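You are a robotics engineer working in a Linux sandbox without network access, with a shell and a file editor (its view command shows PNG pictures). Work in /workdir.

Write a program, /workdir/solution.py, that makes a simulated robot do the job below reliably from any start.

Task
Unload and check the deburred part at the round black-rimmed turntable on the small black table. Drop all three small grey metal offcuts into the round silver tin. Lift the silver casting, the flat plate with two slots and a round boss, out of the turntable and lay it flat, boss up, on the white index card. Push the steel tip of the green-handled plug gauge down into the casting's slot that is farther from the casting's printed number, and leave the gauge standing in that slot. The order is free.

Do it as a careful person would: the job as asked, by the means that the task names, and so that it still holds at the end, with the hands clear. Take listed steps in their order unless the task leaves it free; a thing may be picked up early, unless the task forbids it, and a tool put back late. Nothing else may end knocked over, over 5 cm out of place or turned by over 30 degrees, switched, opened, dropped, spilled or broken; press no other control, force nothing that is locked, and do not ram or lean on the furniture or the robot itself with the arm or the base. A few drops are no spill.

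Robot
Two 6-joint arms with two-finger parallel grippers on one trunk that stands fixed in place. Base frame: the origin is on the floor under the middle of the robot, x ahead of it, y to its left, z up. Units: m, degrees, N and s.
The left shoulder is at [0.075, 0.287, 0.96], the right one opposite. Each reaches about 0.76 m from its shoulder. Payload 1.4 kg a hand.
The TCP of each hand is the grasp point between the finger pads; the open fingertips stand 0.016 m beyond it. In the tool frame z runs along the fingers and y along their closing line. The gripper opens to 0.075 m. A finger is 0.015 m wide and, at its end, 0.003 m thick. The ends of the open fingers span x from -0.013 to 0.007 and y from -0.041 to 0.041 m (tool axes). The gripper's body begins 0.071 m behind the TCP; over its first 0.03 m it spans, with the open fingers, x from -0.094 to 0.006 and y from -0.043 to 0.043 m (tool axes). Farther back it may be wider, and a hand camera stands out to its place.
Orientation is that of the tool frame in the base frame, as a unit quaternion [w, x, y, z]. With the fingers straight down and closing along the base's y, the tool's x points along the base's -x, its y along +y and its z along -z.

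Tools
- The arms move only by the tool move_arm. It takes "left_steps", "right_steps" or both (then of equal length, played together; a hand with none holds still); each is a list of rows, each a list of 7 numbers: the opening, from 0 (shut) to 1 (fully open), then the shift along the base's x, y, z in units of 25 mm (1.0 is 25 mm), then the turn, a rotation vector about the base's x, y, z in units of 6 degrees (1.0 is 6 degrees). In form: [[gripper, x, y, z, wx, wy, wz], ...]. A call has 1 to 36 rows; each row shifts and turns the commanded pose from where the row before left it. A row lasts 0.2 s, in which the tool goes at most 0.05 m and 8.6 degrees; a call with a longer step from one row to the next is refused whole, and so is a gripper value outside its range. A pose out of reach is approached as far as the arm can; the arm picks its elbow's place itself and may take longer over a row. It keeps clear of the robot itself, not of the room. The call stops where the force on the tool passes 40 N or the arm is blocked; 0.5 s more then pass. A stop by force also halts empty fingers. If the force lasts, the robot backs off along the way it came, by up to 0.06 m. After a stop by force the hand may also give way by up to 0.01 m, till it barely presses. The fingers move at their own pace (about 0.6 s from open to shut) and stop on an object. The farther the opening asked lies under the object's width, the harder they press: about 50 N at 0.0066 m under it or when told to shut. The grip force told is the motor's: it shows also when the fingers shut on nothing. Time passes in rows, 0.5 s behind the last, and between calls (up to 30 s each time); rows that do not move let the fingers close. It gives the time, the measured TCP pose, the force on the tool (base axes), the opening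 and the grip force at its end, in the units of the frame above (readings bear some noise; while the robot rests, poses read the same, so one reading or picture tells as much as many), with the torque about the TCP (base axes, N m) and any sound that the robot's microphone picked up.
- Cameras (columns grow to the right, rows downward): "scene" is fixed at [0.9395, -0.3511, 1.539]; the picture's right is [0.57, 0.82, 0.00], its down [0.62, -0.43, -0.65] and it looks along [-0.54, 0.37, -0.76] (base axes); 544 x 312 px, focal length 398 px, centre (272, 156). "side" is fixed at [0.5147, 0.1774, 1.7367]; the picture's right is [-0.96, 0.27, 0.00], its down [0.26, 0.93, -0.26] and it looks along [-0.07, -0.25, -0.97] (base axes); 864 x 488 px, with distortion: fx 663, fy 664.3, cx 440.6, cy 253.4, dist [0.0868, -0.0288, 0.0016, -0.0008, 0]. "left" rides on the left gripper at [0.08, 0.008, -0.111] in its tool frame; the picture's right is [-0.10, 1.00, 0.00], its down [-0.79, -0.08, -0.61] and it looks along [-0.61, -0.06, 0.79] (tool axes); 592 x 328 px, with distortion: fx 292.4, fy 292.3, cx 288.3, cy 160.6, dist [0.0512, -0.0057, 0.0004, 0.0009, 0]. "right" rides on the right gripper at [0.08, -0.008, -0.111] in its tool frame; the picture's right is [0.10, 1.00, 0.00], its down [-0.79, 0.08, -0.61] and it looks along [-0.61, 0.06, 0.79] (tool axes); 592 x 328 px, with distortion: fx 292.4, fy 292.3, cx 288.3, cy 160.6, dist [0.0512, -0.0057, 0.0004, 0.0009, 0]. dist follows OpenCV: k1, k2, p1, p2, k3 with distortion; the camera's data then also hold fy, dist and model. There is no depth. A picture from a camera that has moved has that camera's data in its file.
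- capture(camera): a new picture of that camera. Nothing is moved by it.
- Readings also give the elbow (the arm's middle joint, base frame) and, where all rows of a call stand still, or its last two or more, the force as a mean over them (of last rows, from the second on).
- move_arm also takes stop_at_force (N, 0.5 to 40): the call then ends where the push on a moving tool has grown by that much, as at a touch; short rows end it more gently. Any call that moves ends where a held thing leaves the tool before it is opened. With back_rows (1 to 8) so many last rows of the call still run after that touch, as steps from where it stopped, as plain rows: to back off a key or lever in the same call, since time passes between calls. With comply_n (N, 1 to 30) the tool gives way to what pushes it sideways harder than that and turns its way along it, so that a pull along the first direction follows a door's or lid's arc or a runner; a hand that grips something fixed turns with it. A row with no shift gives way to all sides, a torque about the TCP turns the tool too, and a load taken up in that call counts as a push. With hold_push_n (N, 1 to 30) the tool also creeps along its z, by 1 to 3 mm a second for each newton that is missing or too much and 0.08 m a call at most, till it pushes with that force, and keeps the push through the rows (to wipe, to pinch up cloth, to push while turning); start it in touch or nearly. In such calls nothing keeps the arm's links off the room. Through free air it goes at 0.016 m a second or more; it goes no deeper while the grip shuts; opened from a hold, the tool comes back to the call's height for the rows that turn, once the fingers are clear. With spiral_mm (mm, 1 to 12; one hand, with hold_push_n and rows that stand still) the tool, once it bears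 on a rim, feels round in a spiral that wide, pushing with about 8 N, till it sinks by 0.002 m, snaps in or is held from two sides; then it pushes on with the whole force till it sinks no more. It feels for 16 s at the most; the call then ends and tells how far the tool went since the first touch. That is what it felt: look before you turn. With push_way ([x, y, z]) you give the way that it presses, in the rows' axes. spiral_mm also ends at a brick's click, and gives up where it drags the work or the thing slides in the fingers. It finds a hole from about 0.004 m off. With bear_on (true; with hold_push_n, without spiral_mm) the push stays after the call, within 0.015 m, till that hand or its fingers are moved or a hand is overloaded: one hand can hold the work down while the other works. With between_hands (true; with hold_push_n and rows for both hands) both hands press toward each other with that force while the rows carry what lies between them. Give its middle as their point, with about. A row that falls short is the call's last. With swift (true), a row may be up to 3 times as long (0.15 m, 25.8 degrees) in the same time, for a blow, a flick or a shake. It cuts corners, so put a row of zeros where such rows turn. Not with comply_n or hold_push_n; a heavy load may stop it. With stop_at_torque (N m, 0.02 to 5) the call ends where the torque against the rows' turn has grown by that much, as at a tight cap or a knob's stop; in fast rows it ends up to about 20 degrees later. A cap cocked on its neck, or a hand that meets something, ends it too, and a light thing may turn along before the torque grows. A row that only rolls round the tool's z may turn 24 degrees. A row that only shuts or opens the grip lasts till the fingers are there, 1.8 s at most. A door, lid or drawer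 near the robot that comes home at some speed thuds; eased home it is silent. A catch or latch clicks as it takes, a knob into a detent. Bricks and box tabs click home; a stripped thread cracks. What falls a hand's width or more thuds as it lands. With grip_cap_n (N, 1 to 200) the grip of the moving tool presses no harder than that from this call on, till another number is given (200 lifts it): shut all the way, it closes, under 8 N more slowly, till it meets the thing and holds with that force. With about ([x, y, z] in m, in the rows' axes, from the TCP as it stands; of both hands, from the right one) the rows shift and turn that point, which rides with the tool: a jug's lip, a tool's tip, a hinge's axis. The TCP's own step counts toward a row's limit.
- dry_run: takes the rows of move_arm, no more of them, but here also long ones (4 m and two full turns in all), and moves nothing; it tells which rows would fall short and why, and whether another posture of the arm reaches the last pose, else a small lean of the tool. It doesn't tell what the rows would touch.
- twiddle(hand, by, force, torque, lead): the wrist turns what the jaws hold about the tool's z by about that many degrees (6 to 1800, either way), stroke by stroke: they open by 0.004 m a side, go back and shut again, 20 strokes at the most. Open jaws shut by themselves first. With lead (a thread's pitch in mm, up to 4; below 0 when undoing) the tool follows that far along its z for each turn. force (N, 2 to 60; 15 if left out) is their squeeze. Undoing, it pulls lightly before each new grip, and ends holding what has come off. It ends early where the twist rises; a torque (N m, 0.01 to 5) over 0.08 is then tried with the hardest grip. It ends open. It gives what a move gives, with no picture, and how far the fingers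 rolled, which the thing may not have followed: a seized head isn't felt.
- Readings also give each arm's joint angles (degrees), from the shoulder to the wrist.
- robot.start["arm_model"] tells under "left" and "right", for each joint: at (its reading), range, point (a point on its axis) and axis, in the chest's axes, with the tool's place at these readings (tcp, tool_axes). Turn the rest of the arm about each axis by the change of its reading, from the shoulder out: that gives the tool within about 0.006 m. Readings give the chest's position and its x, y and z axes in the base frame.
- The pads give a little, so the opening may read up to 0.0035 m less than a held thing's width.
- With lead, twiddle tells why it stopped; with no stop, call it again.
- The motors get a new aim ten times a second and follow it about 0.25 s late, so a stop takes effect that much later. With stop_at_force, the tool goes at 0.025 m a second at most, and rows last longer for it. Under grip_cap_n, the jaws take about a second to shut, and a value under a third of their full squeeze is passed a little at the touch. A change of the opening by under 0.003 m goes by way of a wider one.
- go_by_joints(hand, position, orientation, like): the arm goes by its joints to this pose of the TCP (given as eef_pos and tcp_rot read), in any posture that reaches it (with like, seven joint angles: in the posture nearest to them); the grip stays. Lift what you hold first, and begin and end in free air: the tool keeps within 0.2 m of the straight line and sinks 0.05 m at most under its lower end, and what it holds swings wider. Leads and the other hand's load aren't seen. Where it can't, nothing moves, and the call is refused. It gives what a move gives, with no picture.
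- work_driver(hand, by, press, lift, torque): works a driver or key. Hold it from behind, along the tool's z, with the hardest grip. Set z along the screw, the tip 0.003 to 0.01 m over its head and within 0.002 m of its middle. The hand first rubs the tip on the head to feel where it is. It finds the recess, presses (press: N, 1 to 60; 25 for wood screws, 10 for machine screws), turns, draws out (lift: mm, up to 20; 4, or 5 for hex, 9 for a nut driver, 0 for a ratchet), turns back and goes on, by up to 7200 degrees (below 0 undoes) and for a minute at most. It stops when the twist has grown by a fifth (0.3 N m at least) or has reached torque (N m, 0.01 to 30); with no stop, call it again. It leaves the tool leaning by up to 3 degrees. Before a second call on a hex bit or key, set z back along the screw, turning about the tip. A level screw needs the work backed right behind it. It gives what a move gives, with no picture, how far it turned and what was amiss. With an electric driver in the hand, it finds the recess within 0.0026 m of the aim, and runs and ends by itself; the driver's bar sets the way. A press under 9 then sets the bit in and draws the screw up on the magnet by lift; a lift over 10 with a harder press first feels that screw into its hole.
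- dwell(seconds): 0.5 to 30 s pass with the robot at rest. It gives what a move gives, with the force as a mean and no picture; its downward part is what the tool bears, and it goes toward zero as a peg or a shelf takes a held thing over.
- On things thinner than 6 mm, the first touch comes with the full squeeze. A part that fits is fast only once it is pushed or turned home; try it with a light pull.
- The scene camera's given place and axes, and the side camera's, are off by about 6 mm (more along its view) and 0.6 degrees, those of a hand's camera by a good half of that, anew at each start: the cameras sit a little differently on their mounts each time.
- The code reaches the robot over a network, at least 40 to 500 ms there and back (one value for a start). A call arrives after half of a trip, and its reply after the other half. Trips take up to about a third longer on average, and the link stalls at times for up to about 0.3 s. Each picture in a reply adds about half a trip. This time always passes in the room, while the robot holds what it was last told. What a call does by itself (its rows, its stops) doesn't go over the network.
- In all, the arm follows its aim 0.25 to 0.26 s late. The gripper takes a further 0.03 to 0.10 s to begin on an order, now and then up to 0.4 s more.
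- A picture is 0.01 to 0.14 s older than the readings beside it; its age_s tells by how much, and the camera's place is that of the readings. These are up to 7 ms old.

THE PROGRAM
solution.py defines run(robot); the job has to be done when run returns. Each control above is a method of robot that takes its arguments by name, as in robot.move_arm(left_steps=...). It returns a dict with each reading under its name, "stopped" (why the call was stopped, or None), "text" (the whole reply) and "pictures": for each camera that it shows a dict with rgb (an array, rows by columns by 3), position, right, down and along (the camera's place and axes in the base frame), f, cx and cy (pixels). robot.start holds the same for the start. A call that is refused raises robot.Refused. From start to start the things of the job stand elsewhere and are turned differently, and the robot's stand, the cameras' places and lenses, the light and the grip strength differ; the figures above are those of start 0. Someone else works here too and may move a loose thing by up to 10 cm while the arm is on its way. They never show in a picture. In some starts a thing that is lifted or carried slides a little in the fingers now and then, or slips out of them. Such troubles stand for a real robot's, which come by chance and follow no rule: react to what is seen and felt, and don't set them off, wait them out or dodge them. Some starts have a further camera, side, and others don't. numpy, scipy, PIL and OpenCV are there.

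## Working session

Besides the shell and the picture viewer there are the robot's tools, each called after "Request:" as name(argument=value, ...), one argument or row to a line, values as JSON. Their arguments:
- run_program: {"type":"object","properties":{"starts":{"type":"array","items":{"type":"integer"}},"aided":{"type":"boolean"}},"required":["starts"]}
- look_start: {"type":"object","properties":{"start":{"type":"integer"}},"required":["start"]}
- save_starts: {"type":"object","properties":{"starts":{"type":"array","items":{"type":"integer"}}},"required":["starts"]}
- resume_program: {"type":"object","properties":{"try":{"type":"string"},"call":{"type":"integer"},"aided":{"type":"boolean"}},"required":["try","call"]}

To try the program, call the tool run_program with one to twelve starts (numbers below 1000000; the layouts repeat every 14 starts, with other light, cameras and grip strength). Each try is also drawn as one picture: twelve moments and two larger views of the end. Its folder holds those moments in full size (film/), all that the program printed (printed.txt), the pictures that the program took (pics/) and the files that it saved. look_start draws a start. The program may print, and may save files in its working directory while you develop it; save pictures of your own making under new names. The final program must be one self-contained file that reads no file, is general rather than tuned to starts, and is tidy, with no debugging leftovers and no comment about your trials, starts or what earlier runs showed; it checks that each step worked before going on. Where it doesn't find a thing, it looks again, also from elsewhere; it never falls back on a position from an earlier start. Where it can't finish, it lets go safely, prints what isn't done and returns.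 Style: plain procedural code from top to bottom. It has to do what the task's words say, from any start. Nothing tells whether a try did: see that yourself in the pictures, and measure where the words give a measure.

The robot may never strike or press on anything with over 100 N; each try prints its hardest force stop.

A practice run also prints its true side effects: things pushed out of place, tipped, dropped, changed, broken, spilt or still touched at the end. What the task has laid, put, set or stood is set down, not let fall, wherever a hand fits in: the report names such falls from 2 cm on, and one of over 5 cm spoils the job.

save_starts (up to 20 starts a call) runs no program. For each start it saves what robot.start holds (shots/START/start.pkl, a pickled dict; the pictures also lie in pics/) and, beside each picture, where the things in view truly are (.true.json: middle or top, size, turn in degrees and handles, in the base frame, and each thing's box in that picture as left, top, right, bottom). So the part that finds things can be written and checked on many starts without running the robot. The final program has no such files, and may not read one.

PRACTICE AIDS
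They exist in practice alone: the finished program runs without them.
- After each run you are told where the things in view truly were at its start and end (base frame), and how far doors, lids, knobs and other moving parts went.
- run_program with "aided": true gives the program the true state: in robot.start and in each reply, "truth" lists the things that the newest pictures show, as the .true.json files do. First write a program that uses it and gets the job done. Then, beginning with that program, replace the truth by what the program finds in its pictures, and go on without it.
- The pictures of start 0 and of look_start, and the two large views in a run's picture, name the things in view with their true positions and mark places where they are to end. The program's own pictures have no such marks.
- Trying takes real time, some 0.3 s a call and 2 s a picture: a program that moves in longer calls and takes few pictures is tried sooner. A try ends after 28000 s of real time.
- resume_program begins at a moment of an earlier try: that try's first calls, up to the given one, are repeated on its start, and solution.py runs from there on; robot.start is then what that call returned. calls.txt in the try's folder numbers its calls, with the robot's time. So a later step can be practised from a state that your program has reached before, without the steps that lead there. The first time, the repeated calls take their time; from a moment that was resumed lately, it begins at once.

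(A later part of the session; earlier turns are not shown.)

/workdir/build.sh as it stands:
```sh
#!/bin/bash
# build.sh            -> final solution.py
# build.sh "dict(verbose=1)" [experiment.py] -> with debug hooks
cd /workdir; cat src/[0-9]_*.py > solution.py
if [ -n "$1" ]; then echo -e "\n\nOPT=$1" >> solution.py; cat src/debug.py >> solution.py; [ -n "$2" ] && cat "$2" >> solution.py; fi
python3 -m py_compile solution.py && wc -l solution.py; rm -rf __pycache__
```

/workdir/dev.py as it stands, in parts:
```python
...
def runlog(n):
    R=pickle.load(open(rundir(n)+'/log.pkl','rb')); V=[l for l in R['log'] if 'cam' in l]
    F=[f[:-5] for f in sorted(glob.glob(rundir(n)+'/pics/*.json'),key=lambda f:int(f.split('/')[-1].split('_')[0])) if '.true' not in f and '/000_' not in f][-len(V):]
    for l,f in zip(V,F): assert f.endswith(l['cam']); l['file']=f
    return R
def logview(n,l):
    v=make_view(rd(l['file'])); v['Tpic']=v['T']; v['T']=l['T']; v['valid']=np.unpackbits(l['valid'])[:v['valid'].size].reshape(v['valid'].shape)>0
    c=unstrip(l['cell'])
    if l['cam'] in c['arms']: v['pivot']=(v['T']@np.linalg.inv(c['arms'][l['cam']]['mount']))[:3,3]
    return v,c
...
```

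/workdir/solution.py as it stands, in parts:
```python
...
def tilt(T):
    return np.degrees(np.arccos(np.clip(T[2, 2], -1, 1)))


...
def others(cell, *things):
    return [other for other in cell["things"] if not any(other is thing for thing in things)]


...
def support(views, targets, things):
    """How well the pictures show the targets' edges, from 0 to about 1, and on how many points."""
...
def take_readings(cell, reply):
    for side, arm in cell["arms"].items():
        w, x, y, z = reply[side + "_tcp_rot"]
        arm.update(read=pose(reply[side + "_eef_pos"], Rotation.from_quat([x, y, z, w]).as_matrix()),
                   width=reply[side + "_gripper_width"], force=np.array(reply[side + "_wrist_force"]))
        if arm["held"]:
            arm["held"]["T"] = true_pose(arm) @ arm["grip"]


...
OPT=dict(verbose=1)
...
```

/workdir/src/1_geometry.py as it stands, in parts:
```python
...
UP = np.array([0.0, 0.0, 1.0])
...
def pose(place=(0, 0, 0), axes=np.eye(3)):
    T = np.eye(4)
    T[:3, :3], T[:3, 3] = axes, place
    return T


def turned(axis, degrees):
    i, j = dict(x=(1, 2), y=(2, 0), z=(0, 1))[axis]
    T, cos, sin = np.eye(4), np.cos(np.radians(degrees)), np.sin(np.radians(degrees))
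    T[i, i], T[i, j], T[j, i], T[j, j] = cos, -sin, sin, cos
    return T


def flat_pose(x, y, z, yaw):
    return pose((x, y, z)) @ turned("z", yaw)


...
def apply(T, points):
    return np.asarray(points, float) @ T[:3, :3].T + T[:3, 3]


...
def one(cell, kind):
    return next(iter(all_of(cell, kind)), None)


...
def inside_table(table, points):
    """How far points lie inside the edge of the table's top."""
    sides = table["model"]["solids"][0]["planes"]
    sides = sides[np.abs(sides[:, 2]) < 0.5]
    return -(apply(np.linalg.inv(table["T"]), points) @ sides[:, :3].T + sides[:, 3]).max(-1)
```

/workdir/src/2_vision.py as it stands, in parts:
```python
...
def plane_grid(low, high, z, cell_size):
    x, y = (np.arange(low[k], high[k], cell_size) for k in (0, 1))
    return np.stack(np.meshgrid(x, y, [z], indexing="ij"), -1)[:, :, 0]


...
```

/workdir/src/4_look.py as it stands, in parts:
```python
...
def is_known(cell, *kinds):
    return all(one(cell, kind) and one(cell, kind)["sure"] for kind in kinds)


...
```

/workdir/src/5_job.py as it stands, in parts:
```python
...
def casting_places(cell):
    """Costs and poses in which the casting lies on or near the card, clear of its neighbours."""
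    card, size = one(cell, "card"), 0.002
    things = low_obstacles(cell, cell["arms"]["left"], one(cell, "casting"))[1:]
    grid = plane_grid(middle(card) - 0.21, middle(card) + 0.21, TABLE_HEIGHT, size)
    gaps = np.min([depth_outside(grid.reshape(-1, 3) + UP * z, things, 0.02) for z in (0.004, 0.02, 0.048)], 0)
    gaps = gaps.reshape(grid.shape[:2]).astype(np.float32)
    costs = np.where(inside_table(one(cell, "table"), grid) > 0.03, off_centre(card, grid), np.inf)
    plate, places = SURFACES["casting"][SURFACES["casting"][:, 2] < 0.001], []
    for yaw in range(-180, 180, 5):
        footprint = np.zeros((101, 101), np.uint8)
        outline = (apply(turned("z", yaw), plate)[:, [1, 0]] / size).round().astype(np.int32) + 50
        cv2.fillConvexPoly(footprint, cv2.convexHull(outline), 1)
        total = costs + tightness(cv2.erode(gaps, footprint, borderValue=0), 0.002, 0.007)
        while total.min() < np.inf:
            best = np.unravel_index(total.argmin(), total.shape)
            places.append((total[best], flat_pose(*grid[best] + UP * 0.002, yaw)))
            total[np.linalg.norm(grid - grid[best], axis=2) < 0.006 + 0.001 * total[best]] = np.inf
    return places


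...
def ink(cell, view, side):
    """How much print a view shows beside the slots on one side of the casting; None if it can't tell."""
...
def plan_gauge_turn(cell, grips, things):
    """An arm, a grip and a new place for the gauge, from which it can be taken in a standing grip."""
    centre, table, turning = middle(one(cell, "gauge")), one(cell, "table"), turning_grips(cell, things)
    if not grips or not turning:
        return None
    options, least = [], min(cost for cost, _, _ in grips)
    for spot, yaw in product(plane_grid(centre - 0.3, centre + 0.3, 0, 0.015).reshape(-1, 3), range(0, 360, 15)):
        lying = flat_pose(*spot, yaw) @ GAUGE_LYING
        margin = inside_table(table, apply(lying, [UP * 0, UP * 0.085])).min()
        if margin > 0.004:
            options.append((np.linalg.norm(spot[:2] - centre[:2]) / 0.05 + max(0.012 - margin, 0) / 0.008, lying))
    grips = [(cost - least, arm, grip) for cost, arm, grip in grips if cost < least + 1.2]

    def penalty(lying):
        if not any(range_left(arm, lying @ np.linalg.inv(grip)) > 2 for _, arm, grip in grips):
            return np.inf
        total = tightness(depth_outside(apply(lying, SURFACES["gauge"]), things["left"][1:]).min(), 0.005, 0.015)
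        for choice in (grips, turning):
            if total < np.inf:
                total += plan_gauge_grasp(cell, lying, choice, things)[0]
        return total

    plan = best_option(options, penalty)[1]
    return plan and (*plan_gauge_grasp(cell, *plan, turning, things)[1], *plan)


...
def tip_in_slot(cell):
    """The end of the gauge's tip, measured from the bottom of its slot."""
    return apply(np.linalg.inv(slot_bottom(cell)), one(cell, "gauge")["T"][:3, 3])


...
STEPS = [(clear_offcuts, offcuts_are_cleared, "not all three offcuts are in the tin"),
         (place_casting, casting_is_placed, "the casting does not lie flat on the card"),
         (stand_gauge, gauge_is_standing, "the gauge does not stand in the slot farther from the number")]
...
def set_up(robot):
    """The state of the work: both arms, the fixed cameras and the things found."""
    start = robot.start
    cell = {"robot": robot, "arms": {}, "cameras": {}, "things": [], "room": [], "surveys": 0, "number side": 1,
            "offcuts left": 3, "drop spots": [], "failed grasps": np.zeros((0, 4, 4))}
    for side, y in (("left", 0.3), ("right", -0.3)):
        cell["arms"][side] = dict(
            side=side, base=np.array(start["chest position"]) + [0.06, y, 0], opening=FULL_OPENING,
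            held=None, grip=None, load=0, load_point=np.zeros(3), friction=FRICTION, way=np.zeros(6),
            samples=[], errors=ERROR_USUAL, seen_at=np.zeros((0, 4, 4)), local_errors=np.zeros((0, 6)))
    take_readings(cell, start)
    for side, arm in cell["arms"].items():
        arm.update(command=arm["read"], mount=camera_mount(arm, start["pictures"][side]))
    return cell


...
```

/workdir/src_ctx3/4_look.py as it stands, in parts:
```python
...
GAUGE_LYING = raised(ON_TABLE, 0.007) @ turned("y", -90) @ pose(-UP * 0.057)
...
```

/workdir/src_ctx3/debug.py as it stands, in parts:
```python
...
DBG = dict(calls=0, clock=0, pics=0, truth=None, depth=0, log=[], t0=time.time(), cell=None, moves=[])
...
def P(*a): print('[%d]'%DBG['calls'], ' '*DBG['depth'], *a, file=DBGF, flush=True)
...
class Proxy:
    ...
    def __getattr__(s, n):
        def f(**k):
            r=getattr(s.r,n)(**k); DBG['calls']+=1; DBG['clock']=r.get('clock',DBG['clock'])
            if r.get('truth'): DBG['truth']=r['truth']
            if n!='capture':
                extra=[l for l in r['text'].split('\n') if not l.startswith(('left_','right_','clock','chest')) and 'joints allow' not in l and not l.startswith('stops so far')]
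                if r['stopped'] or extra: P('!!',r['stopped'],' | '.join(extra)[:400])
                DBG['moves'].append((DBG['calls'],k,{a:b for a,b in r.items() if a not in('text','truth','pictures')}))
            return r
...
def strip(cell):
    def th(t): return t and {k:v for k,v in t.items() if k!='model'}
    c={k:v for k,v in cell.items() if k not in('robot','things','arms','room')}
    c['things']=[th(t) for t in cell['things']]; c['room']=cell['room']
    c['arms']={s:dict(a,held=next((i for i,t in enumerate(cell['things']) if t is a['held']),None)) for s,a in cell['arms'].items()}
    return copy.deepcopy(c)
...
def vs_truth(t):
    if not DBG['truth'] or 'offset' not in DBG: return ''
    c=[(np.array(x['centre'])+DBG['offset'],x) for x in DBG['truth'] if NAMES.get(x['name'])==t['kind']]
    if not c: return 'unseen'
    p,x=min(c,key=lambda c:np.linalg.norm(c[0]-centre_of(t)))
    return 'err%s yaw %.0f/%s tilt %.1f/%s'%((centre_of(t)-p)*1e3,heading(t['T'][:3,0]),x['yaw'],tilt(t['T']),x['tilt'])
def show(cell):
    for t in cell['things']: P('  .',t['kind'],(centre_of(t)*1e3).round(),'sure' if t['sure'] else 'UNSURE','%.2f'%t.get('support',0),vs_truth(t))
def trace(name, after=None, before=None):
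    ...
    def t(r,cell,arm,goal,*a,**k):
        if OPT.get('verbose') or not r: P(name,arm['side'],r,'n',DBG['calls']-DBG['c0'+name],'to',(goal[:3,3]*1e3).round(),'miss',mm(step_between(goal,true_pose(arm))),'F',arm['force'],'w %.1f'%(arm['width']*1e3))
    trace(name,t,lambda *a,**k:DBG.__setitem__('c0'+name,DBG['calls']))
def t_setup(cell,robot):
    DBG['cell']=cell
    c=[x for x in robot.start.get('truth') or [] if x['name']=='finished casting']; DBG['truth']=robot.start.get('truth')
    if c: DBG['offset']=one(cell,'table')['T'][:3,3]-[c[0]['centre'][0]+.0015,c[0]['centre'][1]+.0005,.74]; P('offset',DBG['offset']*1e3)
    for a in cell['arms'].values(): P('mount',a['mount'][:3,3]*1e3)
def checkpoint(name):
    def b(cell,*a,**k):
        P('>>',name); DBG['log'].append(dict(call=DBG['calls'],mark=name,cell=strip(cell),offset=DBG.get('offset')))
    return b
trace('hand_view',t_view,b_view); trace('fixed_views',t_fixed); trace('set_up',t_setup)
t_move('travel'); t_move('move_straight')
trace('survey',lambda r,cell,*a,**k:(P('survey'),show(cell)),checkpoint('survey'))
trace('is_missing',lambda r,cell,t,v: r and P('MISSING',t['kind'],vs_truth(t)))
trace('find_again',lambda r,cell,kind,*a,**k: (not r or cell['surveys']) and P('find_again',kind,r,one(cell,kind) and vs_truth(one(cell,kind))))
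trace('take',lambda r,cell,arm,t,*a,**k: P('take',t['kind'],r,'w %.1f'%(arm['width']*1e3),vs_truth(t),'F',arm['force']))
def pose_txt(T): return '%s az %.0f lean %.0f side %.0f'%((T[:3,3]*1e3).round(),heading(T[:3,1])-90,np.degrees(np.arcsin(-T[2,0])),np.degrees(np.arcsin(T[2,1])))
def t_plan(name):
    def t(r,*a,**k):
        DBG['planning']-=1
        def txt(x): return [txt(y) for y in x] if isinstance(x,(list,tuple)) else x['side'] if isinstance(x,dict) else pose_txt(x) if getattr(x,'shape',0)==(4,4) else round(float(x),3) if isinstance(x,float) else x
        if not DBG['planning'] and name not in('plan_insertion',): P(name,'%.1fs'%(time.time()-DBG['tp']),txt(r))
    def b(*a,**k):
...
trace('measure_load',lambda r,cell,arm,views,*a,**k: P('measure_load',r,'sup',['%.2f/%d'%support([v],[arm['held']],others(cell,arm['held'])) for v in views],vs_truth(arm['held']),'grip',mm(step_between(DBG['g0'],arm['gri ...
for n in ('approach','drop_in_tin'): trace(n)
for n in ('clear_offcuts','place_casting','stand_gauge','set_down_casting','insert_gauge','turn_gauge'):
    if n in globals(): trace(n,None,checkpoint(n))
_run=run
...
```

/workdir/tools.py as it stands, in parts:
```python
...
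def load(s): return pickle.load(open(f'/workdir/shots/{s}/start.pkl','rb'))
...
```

```bash
cd /workdir && python3 - <<'EOF'
p='/workdir/src/5_job.py'; s=open(p).read()
s=s.replace('''            best = np.unravel_index(total.argmin(), total.shape)
            places.append((total[best], flat_pose(*grid[best] + UP * 0.002, yaw)))
            total[np.linalg.norm(grid - grid[best], axis=2) < 0.006 + 0.001 * total[best]] = np.inf
''','''            i, j = np.unravel_index(total.argmin(), total.shape)
            places.append((total[i, j], flat_pose(*grid[i, j] + UP * 0.002, yaw)))
            near = 2 + int(total[i, j] / 2)
            total[max(i - near, 0):i + near + 1, max(j - near, 0):j + near + 1] = np.inf
''')
s=s.replace('''    for spot, yaw in product(plane_grid(centre - 0.3, centre + 0.3, 0, 0.015).reshape(-1, 3), range(0, 360, 15)):
        lying = flat_pose(*spot, yaw) @ GAUGE_LYING
        margin = inside_table(table, apply(lying, [UP * 0, UP * 0.085])).min()
        if margin > 0.004:
            options.append((np.linalg.norm(spot[:2] - centre[:2]) / 0.05 + max(0.012 - margin, 0) / 0.008, lying))
''','''    spots = plane_grid(centre - 0.3, centre + 0.3, 0, 0.015).reshape(-1, 3)
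    for yaw in range(0, 360, 15):
        lying = turned("z", yaw) @ GAUGE_LYING
        margins = inside_table(table, spots[:, None] + apply(lying, [UP * 0, UP * 0.085])).min(1)
        costs = np.linalg.norm((spots - centre)[:, :2], axis=1) / 0.05 + np.maximum(0.012 - margins, 0) / 0.008
        options += [(costs[k], pose(spots[k]) @ lying) for k in np.flatnonzero(margins > 0.004)]
''')
open(p,'w').write(s)
EOF
cat > t18.py <<'EOF'
from dev import *
for run in ('10:0','10:1','8:11','8:9','8:1'):
    R=runlog(run); out=[]
    for l in R['log']:
        if 'cam' in l:
            v,c=logview(run,l); cs=one(c,'casting')
            if not cs['sure']: continue
            a,b=ink(c,v,1),ink(c,v,-1)
            if a is not None and b is not None: out.append('%s%s %.3f/%.3f'%(l['cam'][:2],'_' if cs['T'][2,3]<.76 else '^',a,b))
    print(run,len(out),'  '.join(out[::2]))
EOF
python3 t13.py 0 8 13 & python3 t18.py; wait
```

```text
10:0 10 si^ 0.089/0.001  le^ 0.022/0.002  si_ 0.089/0.001  le_ 0.024/0.011  le_ 0.023/0.007
10:1 5 si^ 0.069/0.001  si^ 0.066/0.001  le^ 0.022/0.002
8:11 0 
8:9 1 le^ 0.034/0.002
8:1 4 si^ 0.063/0.001  si^ 0.064/0.001
0 cast n2512 5/2s l lean 65 c0.1(min 0.0) off [-0. -2.] tilt 0 | turn 13s r by 45mm | pick 0.1 r insert az 18 lean 55 side 0
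8 cast n620 3/1s l lean 60 c3.5(min 2.2) off [ 1. 22.] tilt 0 | turn 4s r by 15mm | pick 0.0 r insert az 30 lean 55 side 0
13 cast n1093 4/1s l lean 70 c3.3(min 0.2) off [ 7. 21.] tilt 0 | turn 8s r by 8mm | pick 0.4 r insert az 24 lean 55 side 0
```

```bash
cd /workdir && python3 - <<'EOF'
p='/workdir/src/debug.py'; s=open(p).read()
s=s.replace('''                if r['stopped'] or extra: P('!!',r['stopped'],' | '.join(extra)[:400])''','''                if r['stopped'] or extra: P('!!',' | '.join(extra)[:300])''')
s=s.replace("and not l.startswith('stops so far')]","and not l.strip().startswith('stops so far') and l.strip()]")
s=s.replace('''trace('is_missing',lambda r,cell,t,v: r and P('MISSING',t['kind'],vs_truth(t)))
trace('find_again',lambda r,cell,kind,*a,**k: (not r or cell['surveys']) and P('find_again',kind,r,one(cell,kind) and vs_truth(one(cell,kind))))
''','''trace('confirm',lambda r,cell,t,v,*a: (not r or OPT.get('verbose')) and P('confirm' if r else 'MISSING',t['kind'],'%.2f/%d'%support(v,[t],others(cell,t)),vs_truth(t)))
trace('all_in_place',lambda r,cell,v: r or (P('MOVED'),show(cell)))
trace('find_again',lambda r,cell,kind,*a,**k: (cell['surveys'] or not is_known(cell,kind)) and P('find_again',kind,is_known(cell,kind),one(cell,kind) and vs_truth(one(cell,kind))))
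trace('read_number',lambda r,cell: P('number side',cell['number side']))
trace('ink',lambda r,cell,v,side: r is None or P('ink',side,'%.3f'%r))
trace('measure_gauge',lambda r,cell,arm: P('tip',r,tip_in_slot(cell)*1e3,'tilt %.1f'%tilt(one(cell,'gauge')['T']),'casting',vs_truth(one(cell,'casting'))))
''')
s=s.replace("def t_setup(cell,robot):\n    DBG['cell']=cell","def t_setup(r,cell):\n    DBG['cell']=cell; robot=cell['robot']")
s=s.replace("trace('set_up',t_setup)","trace('look_for_table',t_setup)")
s=s.replace("for n in ('approach','drop_in_tin'): trace(n)","for n in ('approach','lower','leave','line_up_gauge','push_gauge_home'): trace(n)\ntrace('put_back',lambda *a:0,lambda cell,arm: arm['held'] and P('PUT BACK'))\ntrace('drop_in_tin',lambda r,cell,arm:P('left',cell['offcuts left']))")
s=s.replace("    if n in globals(): trace(n,None,checkpoint(n))","    if n in globals(): trace(n,lambda *a:0,checkpoint(n))\nSTEPS=[(globals()[a.__name__],b,c) for a,b,c in STEPS]")
s=s.replace("if not DBG['planning'] and name not in('plan_insertion',)","if not DBG['planning'] and (name not in('plan_insertion',) or DBG['depth']>2)")
s=s.replace("isinstance(x,float) else x","isinstance(x,float) else str(x)")
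open(p,'w').write(s)
EOF
grep -n "stops so far" src/debug.py | cut -c1-250; python3 - <<'EOF'
import pickle
EOF
grep -m3 "stops so far" runs/010_start0/dbg.txt | cut -c1-300; ./build.sh "dict(verbose=1,noside=0)"; cat > fake.py <<'EOF'
"""smoke test: a fake robot that follows commands perfectly and shows the start pictures"""
import sys,os,pickle,numpy as np
os.makedirs('/tmp/fk',exist_ok=True); os.chdir('/tmp/fk')
g={}; exec(open('/workdir/solution.py').read(),g)
from scipy.spatial.transform import Rotation
class R:
    class Refused(Exception): pass
    def __init__(s,n):
        s.start=pickle.load(open(f'/workdir/shots/{n}/start.pkl','rb')); s.st={k:v for k,v in s.start.items() if k!='pictures'}; s.n=0
    def rep(s): return dict(s.st,stopped=None,text='')
    def dwell(s,seconds): return s.rep()
    def capture(s,camera): return dict(pictures={camera:s.start['pictures'][camera]})
    def move_arm(s,**k):
        s.n+=1
        if s.n>int(sys.argv[2]): raise SystemExit
        for a,rows in k.items():
            side=a.split('_')[0]
            for r in rows:
                assert np.linalg.norm(r[1:4])*.025<.05 and np.linalg.norm(r[4:])*6<8.6,r
                s.st[side+'_eef_pos']=list(np.array(s.st[side+'_eef_pos'])+np.array(r[1:4])*.025)
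                w,x,y,z=s.st[side+'_tcp_rot']; x,y,z,w=(Rotation.from_rotvec(np.radians(np.array(r[4:])*6))*Rotation.from_quat([x,y,z,w])).as_quat(); s.st[side+'_tcp_rot']=[w,x,y,z]
                s.st[side+'_gripper_width']=r[0]*.075
        return s.rep()
g['run'](R(int(sys.argv[1])))
EOF
timeout 500 python3 fake.py 0 14; cut -c1-170 /tmp/fk/dbg.txt | tail -40
```

```text
20:                extra=[l for l in r['text'].split('\n') if not l.startswith(('left_','right_','clock','chest')) and 'joints allow' not in l and not l.strip().startswith('stops so far') and l.strip()]
[78]   !! stopped in row 20 (left hand): the arm was blocked; the commanded pose is now the measured one stops so far: 1 | stopped in row 20 (left hand): the arm was blocked; the commanded pose is now the measured one
[79]    !! None stops so far: 1
[80]    !! None stops so far: 1
1999 solution.py
[11]    travel left True n 1 to [270. 162. 980.] miss [-5.1  0.3  1.2] [0.1 0.7 0.1] F [-0.7 -0.4  0.6] w 75.0
[11]    plan_watch 0.1s ['[ 564. -294.  857.] az 33 lean 16 side 0']
[12]    travel right True n 1 to [ 564. -294.  857.] miss [-0.   1.4 -3.9] [0.1 0.6 0.2] F [-0.3  0.4  1. ] w 75.0
[13]    view right e [-6.6 -0.1 -5.3] [-0.   1.7 -0. ] d [0. 0. 0.] [0. 0. 0.] NOT REGISTERED tab -0.00/411 cas -0.06/25 tin 0.07/96 car 0.01/89 gau 0.01/31 off 0.00/30
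[13]    plan_watch 0.1s ['[ 503. -179.  866.] az 46 lean 0 side 0']
[14]    travel right True n 1 to [ 503. -179.  866.] miss [-0.2 -0.4  0.1] [-0.2 -0.1 -0.2] F [-0.3  0.4  1. ] w 75.0
[15]    view right e [-5.7 -1.8 -3.5] [-0.5  1.5  0. ] d [0. 0. 0.] [0. 0. 0.] NOT REGISTERED tab -0.03/395 cas -0.03/29 tin 0.06/98 car -0.00/102 off -0.00/10
[15]    plan_watch 0.1s ['[ 625. -145.  841.] az 49 lean 32 side 0']
[16]    travel right True n 1 to [ 625. -145.  841.] miss [ 1.2 -0.7  0. ] [ 0.2 -0.2 -0.1] F [-0.3  0.4  1. ] w 75.0
[17]    view right e [-6.2 -1.4 -7.6] [-0.4  1.7 -0. ] d [0. 0. 0.] [0. 0. 0.] NOT REGISTERED tab 0.01/459 cas -0.04/117 tin -0.03/101 car 0.00/17
[18]    travel right True n 1 to [ 270. -420.  980.] miss [-0.6 -0.6  2.8] [-0.2 -0.2  0.2] F [-0.3  0.4  1. ] w 75.0
[18]    plan_watch 0.1s ['[460.   0. 857.] az -5 lean 16 side 0']
[19]    travel left True n 1 to [460.   0. 857.] miss [ 1.2 -0.4 -1.2] [ 0.2 -0.  -0.2] F [-0.7 -0.4  0.6] w 75.0
[20]    view left e [-5.3  4.  -5.3] [ 1.   1.3 -0. ] d [0. 0. 0.] [0. 0. 0.] NOT REGISTERED tab -0.02/416 cas -0.04/153 tin 0.05/180 car 0.24/53 gau -0.00/34 off 0.00/16
[20]    plan_watch 2.7s ['[570.  96. 864.] az -5 lean 32 side 0']
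[21]    travel left True n 1 to [570.  96. 864.] miss [0.3 0.9 1.7] [-0.2 -0.1  0.1] F [-0.7 -0.4  0.6] w 75.0
[22]    view left e [-6.2  2.6 -7.5] [ 0.7  1.6 -0. ] d [0. 0. 0.] [0. 0. 0.] NOT REGISTERED tab -0.00/319 cas 0.07/304 tin -0.00/6 car 0.00/19 off 0.00/16
[24]    MISSING casting 0.25/905 
[24]    find_again casting False 
[24]    MISSING tin 0.20/613 
[24]    find_again tin False 
[24]    MISSING card 0.32/386 
[24]    find_again card False 
[24]    MISSING gauge 0.29/132 
[24]    find_again gauge True 
[24]   survey
[24]     . table [651.  32. 740.] sure 0.00 
[24]     . casting [648.  29. 817.] UNSURE 0.42 
[24]     . tin [495. -51. 765.] UNSURE 0.80 
[24]     . card [ 570. -167.  740.] UNSURE 1.02 
[24]     . gauge [ 489. -286.  747.] sure 0.38 
[24]     . offcut [696. 123. 747.] sure 0.38 
[24]     . offcut [ 497. -274.  747.] sure 0.31 
[24]   >> survey
[25]    travel left True n 1 to [270. 162. 980.] miss [-1.4 -0.6 -0.7] [0.  0.2 0.1] F [-0.7 -0.4  0.6] w 75.0
[25]    plan_watch 0.1s ['[ 517. -244.  866.] az -24 lean 0 side 0']
[26]    travel right True n 1 to [ 517. -244.  866.] miss [-0.1  1.5 -2.4] [ 0.3  0.3 -0.1] F [-0.3  0.4  1. ] w 75.0
[27]    view right e [-5.9 -0.5 -3.5] [-0.1  1.6 -0. ] d [0. 0. 0.] [0. 0. 0.] NOT REGISTERED tab -0.02/425 tin -0.04/23 car -0.01/117 gau -0.00/62 off 0.01/30
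[27]    plan_watch 0.1s ['[ 511. -106.  863.] az -8 lean 8 side 0']
[27]  clock 0s real 150s cpu 178s
```

Request:
run_program(
  starts=[0,1,2,3,5,8,9,13],
  aided=true,
)

```text
start 0: the program ran to its end; ended at 740 s after 373 calls; force stops 0; side effects: none; picture: runs/015_start0/film.png
truly, at the start (base frame, m): sprue offcut middle [0.509, -0.227, 0.744], turned -135.0 degrees; offcut tin middle [0.499, -0.053, 0.765], turned -135.0 degrees; sprue offcut middle [0.512, -0.181, 0.744], turned -115.0 degrees; sprue offcut middle [0.507, 0.11, 0.744], turned 6.0 degrees; finished casting middle [0.654, 0.03, 0.819], turned -135.0 degrees; index card middle [0.575, -0.169, 0.741], turned -85.0 degrees; plug gauge middle [0.523, -0.286, 0.747], turned -85.0 degrees; deburred slot top [0.659, 0.062, 0.797], turned -135.0 degrees
truly, at the end (base frame, m): sprue offcut middle [0.473, -0.042, 0.756], turned 174.0 degrees; offcut tin middle [0.476, -0.044, 0.765], turned -143.0 degrees; sprue offcut middle [0.5, -0.047, 0.748], turned -172.0 degrees; sprue offcut middle [0.477, -0.047, 0.748], turned -42.0 degrees; finished casting middle [0.548, -0.139, 0.765], turned -106.0 degrees; index card middle [0.573, -0.146, 0.741], turned -70.0 degrees; plug gauge middle [0.536, -0.109, 0.785], turned 179.0 degrees; deburred slot top [0.536, -0.109, 0.742], turned -106.0 degrees
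truly, parts that move: black turntable turns from 0 (shut) to 360 (open) degrees: -0 at the start, -0 to -0 on the way, 0 at the end
Done: the offcuts are in the tin, the casting is on the card, the gauge stands in its slot.

start 1: the program ran to its end; ended at 489 s after 218 calls; force stops 0; side effects: none; picture: runs/015_start1/film.png
truly, at the start (base frame, m): sprue offcut middle [0.534, -0.11, 0.744], turned 133.0 degrees; offcut tin middle [0.534, 0.053, 0.765], turned -135.0 degrees; sprue offcut middle [0.522, -0.042, 0.744], turned 114.0 degrees; sprue offcut middle [0.558, 0.197, 0.744], turned -105.0 degrees; finished casting middle [0.69, 0.136, 0.819], turned -135.0 degrees; index card middle [0.624, -0.061, 0.741], turned 63.0 degrees; plug gauge middle [0.559, -0.18, 0.747], turned -85.0 degrees; deburred slot top [0.694, 0.168, 0.797], turned -135.0 degrees
truly, at the end (base frame, m): sprue offcut middle [0.526, 0.071, 0.75], turned -99.0 degrees; offcut tin middle [0.534, 0.053, 0.765], turned -135.0 degrees; sprue offcut middle [0.546, 0.077, 0.748], turned -105.0 degrees; sprue offcut middle [0.536, 0.053, 0.748], turned 0.0 degrees; finished casting middle [0.62, -0.061, 0.765], turned -100.0 degrees; index card middle [0.624, -0.061, 0.741], turned 63.0 degrees; plug gauge middle [0.605, -0.032, 0.785], turned 115.0 degrees; deburred slot top [0.605, -0.033, 0.742], turned -100.0 degrees
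truly, parts that move: black turntable turns from 0 (shut) to 360 (open) degrees: -0 at the start, -0 to -0 on the way, -0 at the end; console emergency stop button slides from 0 (shut) to 6 (open) mm: 0 at the start, 0 to 0 on the way, 0 at the end
Done: the offcuts are in the tin, the casting is on the card, the gauge stands in its slot.

start 2: the program ran to its end; ended at 825 s after 422 calls; force stops 0; side effects: none; picture: runs/015_start2/film.png
truly, at the start (base frame, m): sprue offcut middle [0.473, -0.191, 0.744], turned -135.0 degrees; offcut tin middle [0.463, -0.018, 0.765], turned -135.0 degrees; sprue offcut middle [0.461, -0.156, 0.744], turned -147.0 degrees; sprue offcut middle [0.465, 0.092, 0.744], turned 174.0 degrees; finished casting middle [0.619, 0.065, 0.819], turned -135.0 degrees; index card middle [0.54, -0.134, 0.741], turned -85.0 degrees; plug gauge middle [0.488, -0.251, 0.747], turned -85.0 degrees; deburred slot top [0.623, 0.098, 0.797], turned -135.0 degrees; black turntable middle [0.62, 0.066, 0.763], turned to -0.0 degrees (shut 0.0, open 360.0)
truly, at the end (base frame, m): sprue offcut middle [0.484, -0.001, 0.748], turned -149.0 degrees; offcut tin middle [0.463, -0.018, 0.765], turned -135.0 degrees; sprue offcut middle [0.455, -0.017, 0.756], turned -176.0 degrees; sprue offcut middle [0.463, -0.018, 0.748], turned 139.0 degrees; finished casting middle [0.539, -0.135, 0.765], turned -72.0 degrees; index card middle [0.534, -0.137, 0.741], turned -79.0 degrees; plug gauge middle [0.512, -0.115, 0.785], turned 115.0 degrees; deburred slot top [0.512, -0.117, 0.742], turned -72.0 degrees; black turntable middle [0.62, 0.066, 0.763], turned to 0.0 degrees (shut 0.0, open 360.0)
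truly, parts that move: black turntable turns from 0 (shut) to 360 (open) degrees: -0 at the start, -0 to -0 on the way, 0 at the end
Done: the offcuts are in the tin, the casting is on the card, the gauge stands in its slot.

start 3: the program ran to its end; ended at 571 s after 278 calls; force stops 0; side effects: none; picture: runs/015_start3/film.png
truly, at the start (base frame, m): sprue offcut middle [0.465, -0.104, 0.744], turned 121.0 degrees; offcut tin middle [0.463, 0.053, 0.765], turned -135.0 degrees; sprue offcut middle [0.522, 0.011, 0.744], turned 132.0 degrees; sprue offcut middle [0.532, 0.206, 0.744], turned 116.0 degrees; finished casting middle [0.619, 0.136, 0.819], turned -135.0 degrees; index card middle [0.54, -0.063, 0.741], turned -85.0 degrees; plug gauge middle [0.488, -0.18, 0.747], turned -85.0 degrees; deburred slot top [0.623, 0.168, 0.797], turned -135.0 degrees; black turntable middle [0.62, 0.136, 0.763], turned to -0.0 degrees (shut 0.0, open 360.0); console emergency stop button middle [0.353, 0.566, 1.13], slid to 0.0 (shut 0.0, open 0.006); reset button middle [0.28, 0.597, 0.988], slid to -0.0 (shut 0.0, open 0.004)
truly, at the end (base frame, m): sprue offcut middle [0.48, 0.065, 0.748], turned -149.0 degrees; offcut tin middle [0.463, 0.053, 0.765], turned -135.0 degrees; sprue offcut middle [0.444, 0.067, 0.748], turned -172.0 degrees; sprue offcut middle [0.464, 0.051, 0.748], turned 125.0 degrees; finished casting middle [0.542, -0.064, 0.765], turned -109.0 degrees; index card middle [0.542, -0.066, 0.741], turned -83.0 degrees; plug gauge middle [0.533, -0.032, 0.785], turned 123.0 degrees; deburred slot top [0.532, -0.034, 0.742], turned -109.0 degrees; reset button middle [0.28, 0.597, 0.988], slid to -0.0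 (shut 0.0, open 0.004); console emergency stop button middle [0.353, 0.566, 1.13], slid to 0.0 (shut 0.0, open 0.006); black turntable middle [0.62, 0.136, 0.763], turned to 0.0 degrees (shut 0.0, open 360.0)
truly, parts that move: black turntable turns from 0 (shut) to 360 (open) degrees: -0 at the start, -0 to -0 on the way, 0 at the end; console emergency stop button slides from 0 (shut) to 6 (open) mm: 0 at the start, 0 to 0 on the way, 0 at the end; reset button slides from 0 (shut) to 4 (open) mm: -0 at the start, -0 to -0 on the way, -0 at the end
Done: the offcuts are in the tin, the casting is on the card, the gauge stands in its slot.

start 5: the program ran to its end; ended at 425 s after 216 calls; force stops 0; side effects: none; picture: runs/015_start5/film.png
truly, at the start (base frame, m): sprue offcut middle [0.509, -0.156, 0.744], turned -135.0 degrees; offcut tin middle [0.499, 0.018, 0.765], turned -135.0 degrees; sprue offcut middle [0.603, -0.178, 0.744], turned -116.0 degrees; sprue offcut middle [0.514, 0.126, 0.744], turned -150.0 degrees; finished casting middle [0.654, 0.1, 0.819], turned -135.0 degrees; index card middle [0.585, -0.055, 0.741], turned -117.0 degrees; plug gauge middle [0.523, -0.216, 0.747], turned -85.0 degrees; deburred slot top [0.659, 0.133, 0.797], turned -135.0 degrees
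truly, at the end (base frame, m): sprue offcut middle [0.513, 0.032, 0.748], turned -139.0 degrees; offcut tin middle [0.499, 0.018, 0.765], turned -135.0 degrees; sprue offcut middle [0.513, 0.011, 0.75], turned 27.0 degrees; sprue offcut middle [0.492, 0.02, 0.748], turned 171.0 degrees; finished casting middle [0.581, -0.078, 0.765], turned -101.0 degrees; index card middle [0.586, -0.055, 0.741], turned -117.0 degrees; plug gauge middle [0.566, -0.051, 0.785], turned 114.0 degrees; deburred slot top [0.566, -0.049, 0.742], turned -101.0 degrees
truly, parts that move: black turntable turns from 0 (shut) to 360 (open) degrees: -0 at the start, -0 to -0 on the way, 0 at the end; console emergency stop button slides from 0 (shut) to 6 (open) mm: 0 at the start, 0 to 0 on the way, 0 at the end
Done: the offcuts are in the tin, the casting is on the card, the gauge stands in its slot.

start 8: the program ran to its end; ended at 444 s after 253 calls; force stops 0; side effects: none; picture: runs/015_start8/film.png
truly, at the start (base frame, m): sprue offcut middle [0.546, 0.017, 0.744], turned -125.0 degrees; offcut tin middle [0.499, 0.088, 0.765], turned -135.0 degrees; sprue offcut middle [0.497, -0.072, 0.744], turned 58.0 degrees; sprue offcut middle [0.523, 0.199, 0.744], turned 179.0 degrees; finished casting middle [0.654, 0.171, 0.819], turned -135.0 degrees; index card middle [0.624, -0.024, 0.741], turned 102.0 degrees; plug gauge middle [0.523, -0.145, 0.747], turned -85.0 degrees; deburred slot top [0.659, 0.204, 0.797], turned -135.0 degrees; black turntable middle [0.656, 0.172, 0.763], turned to -0.0 degrees (shut 0.0, open 360.0)
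truly, at the end (base frame, m): sprue offcut middle [0.471, 0.097, 0.748], turned -177.0 degrees; offcut tin middle [0.499, 0.088, 0.765], turned -135.0 degrees; sprue offcut middle [0.514, 0.105, 0.748], turned 45.0 degrees; sprue offcut middle [0.5, 0.087, 0.748], turned 146.0 degrees; finished casting middle [0.604, -0.024, 0.765], turned -85.0 degrees; index card middle [0.624, -0.024, 0.741], turned 103.0 degrees; plug gauge middle [0.583, -0.006, 0.785], turned 121.0 degrees; deburred slot top [0.582, -0.001, 0.742], turned -85.0 degrees
truly, parts that move: black turntable turns from 0 (shut) to 360 (open) degrees: -0 at the start, -0 to -0 on the way, 0 at the end
Done: the offcuts are in the tin, the casting is on the card, the gauge stands in its slot.

start 9: the program ran to its end; ended at 418 s after 242 calls; force stops 0; side effects: none; picture: runs/015_start9/film.png
truly, at the start (base frame, m): sprue offcut middle [0.468, -0.102, 0.744], turned 135.0 degrees; offcut tin middle [0.428, 0.018, 0.765], turned -135.0 degrees; sprue offcut middle [0.521, -0.154, 0.744], turned 71.0 degrees; sprue offcut middle [0.413, 0.126, 0.744], turned 2.0 degrees; finished casting middle [0.584, 0.1, 0.819], turned -135.0 degrees; index card middle [0.531, -0.064, 0.741], turned -61.0 degrees; plug gauge middle [0.453, -0.216, 0.747], turned -85.0 degrees; deburred slot top [0.588, 0.133, 0.797], turned -135.0 degrees; black turntable middle [0.585, 0.101, 0.763], turned to -0.0 degrees (shut 0.0, open 360.0)
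truly, at the end (base frame, m): sprue offcut middle [0.411, 0.016, 0.748], turned 144.0 degrees; offcut tin middle [0.428, 0.018, 0.765], turned -135.0 degrees; sprue offcut middle [0.444, 0.034, 0.748], turned 53.0 degrees; sprue offcut middle [0.429, 0.017, 0.748], turned -56.0 degrees; finished casting middle [0.524, -0.083, 0.765], turned -90.0 degrees; index card middle [0.531, -0.064, 0.741], turned -61.0 degrees; plug gauge middle [0.504, -0.056, 0.785], turned 117.0 degrees; deburred slot top [0.504, -0.058, 0.742], turned -90.0 degrees; black turntable middle [0.585, 0.101, 0.763], turned to 0.0 degrees (shut 0.0, open 360.0)
truly, parts that move: black turntable turns from 0 (shut) to 360 (open) degrees: -0 at the start, -0 to -0 on the way, 0 at the end
Done: the offcuts are in the tin, the casting is on the card, the gauge stands in its slot.

start 13: the program ran to its end; ended at 628 s after 289 calls; force stops 0; side effects: none; picture: runs/015_start13/film.png
truly, at the start (base frame, m): sprue offcut middle [0.544, -0.191, 0.744], turned -135.0 degrees; offcut tin middle [0.534, -0.018, 0.765], turned -135.0 degrees; sprue offcut middle [0.531, -0.147, 0.744], turned -103.0 degrees; sprue offcut middle [0.584, 0.128, 0.744], turned 129.0 degrees; finished casting middle [0.69, 0.065, 0.819], turned -135.0 degrees; index card middle [0.636, -0.117, 0.741], turned 115.0 degrees; plug gauge middle [0.559, -0.251, 0.747], turned -85.0 degrees; deburred slot top [0.694, 0.098, 0.797], turned -135.0 degrees
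truly, at the end (base frame, m): sprue offcut middle [0.533, 0.006, 0.748], turned -111.0 degrees; offcut tin middle [0.534, -0.018, 0.765], turned -135.0 degrees; sprue offcut middle [0.557, -0.015, 0.748], turned 165.0 degrees; sprue offcut middle [0.531, -0.019, 0.748], turned 163.0 degrees; finished casting middle [0.638, -0.123, 0.765], turned -77.0 degrees; index card middle [0.637, -0.117, 0.741], turned 115.0 degrees; plug gauge middle [0.612, -0.102, 0.785], turned 109.0 degrees; deburred slot top [0.613, -0.103, 0.742], turned -77.0 degrees
truly, parts that move: black turntable turns from 0 (shut) to 360 (open) degrees: -0 at the start, -0 to -0 on the way, 0 at the end
Done: the offcuts are in the tin, the casting is on the card, the gauge stands in its slot.
```

```bash
cd /workdir; cp -r src src_run15; cat > ev.sh <<'EOF'
#!/bin/bash
# ev.sh RUN [starts] -> unusual events
for d in runs/$(printf %03d $1)_start${2:-*}; do echo "== $d $(tail -1 $d/dbg.txt | cut -c1-80)"; grep -E "!!|False|MISSING|MOVED|NOT REG|PUT BACK|>> survey|Error|None$" $d/dbg.txt | grep -v "leave ->" | tail -n +2 | sed 's/  */ /g' | cut -c1-${W:-150} | head -${N:-14}; done
EOF
chmod +x ev.sh; ./ev.sh 15
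```

```text
== runs/015_start0 [373]  clock 739s real 1859s cpu 333s
[75] !! stopped in row 10 (left hand): the arm was blocked; the commanded pose is now the measured one
[76] move_straight left False n 3 to [613. -5. 858.] miss [-11.7 6.4 -26.5] [1.6 4.9 0.5] F [-0.2 0.3 -1.6] w 39.9
[81] !! stopped in row 15 (left hand): the arm was blocked; the commanded pose is now the measured one
[82] travel left False n 3 to [ 541. -207. 850.] miss [-21.8 16.4 -60.4] [ 5.2 7. -1.2] F [ 0.9 -1. -4. ] w 39.7
[85] view left e [ 4.1 10.5 -19.5] [ 4. 1.9 -0.6] d [0. 0. 0.] [0. 0. 0.] NOT REGISTERED tab 0.04/140 cas 0.12/461
[88] !! stopped in row 10 (left hand): the arm was blocked; the commanded pose is now the measured one
[89] move_straight left False n 2 to [ 537. -206. 796.] miss [ -5.8 4.5 -15.2] [1.3 1.5 0.1] F [ 2.1 -2.5 -0.7] w 39.7
[123] !! stopped in row 6 (right hand): the held thing left the tool; the commanded pose is now the measured one
[124] move_straight right False n 2 to [ 516. -285. 779.] miss [2.1 0.9 3.6] [ 0.2 -0.5 0.2] F [-0.7 -0.2 -0.1] w 0.1
[124] >> survey
[125] !! stopped in row 1 (right hand): the held thing left the tool; the commanded pose is now the measured one
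[126] travel right False n 2 to [ 564. -294. 857.] miss [-45.9 10.5 -75.1] [ -1.4 3.7 -28.1] F [-0.5 0.1 -0.4] w 0.1
[154] !! right hand out of reach, approached as far as the arm can: row 19 (row 19: the arm would meet the other arm; short by 0.009 m and 5.0 degrees
[154] travel right False n 1 to [ 555. -123. 857.] miss [ 18.8 -72.6 -60. ] [ 32.3 -22.3 -34.6] F [-9.1 -4.5 1.1] w 14.7
== runs/015_start1 [218]  clock 487s real 1166s cpu 150s
== runs/015_start13 [289]  clock 627s real 1434s cpu 222s
[83] !! stopped in row 9 (left hand): the held thing left the tool; the commanded pose is now the measured one
[84] travel left False n 2 to [ 604. -155. 852.] miss [36.8 61.8 87.5] [ -3.5 -10.7 -11.5] F [ 1.9 -1.6 -1.2] w 0.1
[84] >> survey
[99] MISSING casting -0.02/781 err[14. 43.4 25.7] yaw -135/-128.0 tilt 2.6/7
== runs/015_start2 [422]  clock 824s real 2106s cpu 306s
[160] MOVED
[160] approach -> False
[160] take gauge False w 35.7 err[-1.7 -0.1 0. ] yaw -68/-85.0 tilt 90.0/90 F [-1.6 0.6 0.8]
[243] push_gauge_home -> False
[279] push_gauge_home -> False
[322] tip False [-1.8 6.6 -0.8] tilt 0.5 casting err[-4.6 -2.2 0.9] yaw -75/-78.0 tilt 0.4/0
[326] tip False [-1.6 6.7 -0.7] tilt 0.5 casting err[-4.6 -2.2 0.9] yaw -75/-78.0 tilt 0.4/0
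[326] push_gauge_home -> False
[327] >> survey
[334] PUT BACK
== runs/015_start3 [278]  clock 570s real 1319s cpu 218s
[55] MISSING offcut -0.01/37 err[-13.3 30.1 -0.1] yaw 124/114.0 tilt 0.0/0
[56] approach -> False
[56] take offcut False w 34.3 err[-13.3 30.1 -0.1] yaw 124/114.0 tilt 0.0/0 F [ 1.8 0.7 -1.5]
[56] >> survey
== runs/015_start5 [216]  clock 425s real 1063s cpu 157s
[90] !! stopped in row 5 (left hand): the arm was blocked; the commanded pose is now the measured one
== runs/015_start8 [253]  clock 443s real 1181s cpu 176s
[194] push_gauge_home -> False
== runs/015_start9 [242]  clock 417s real 1080s cpu 165s
```

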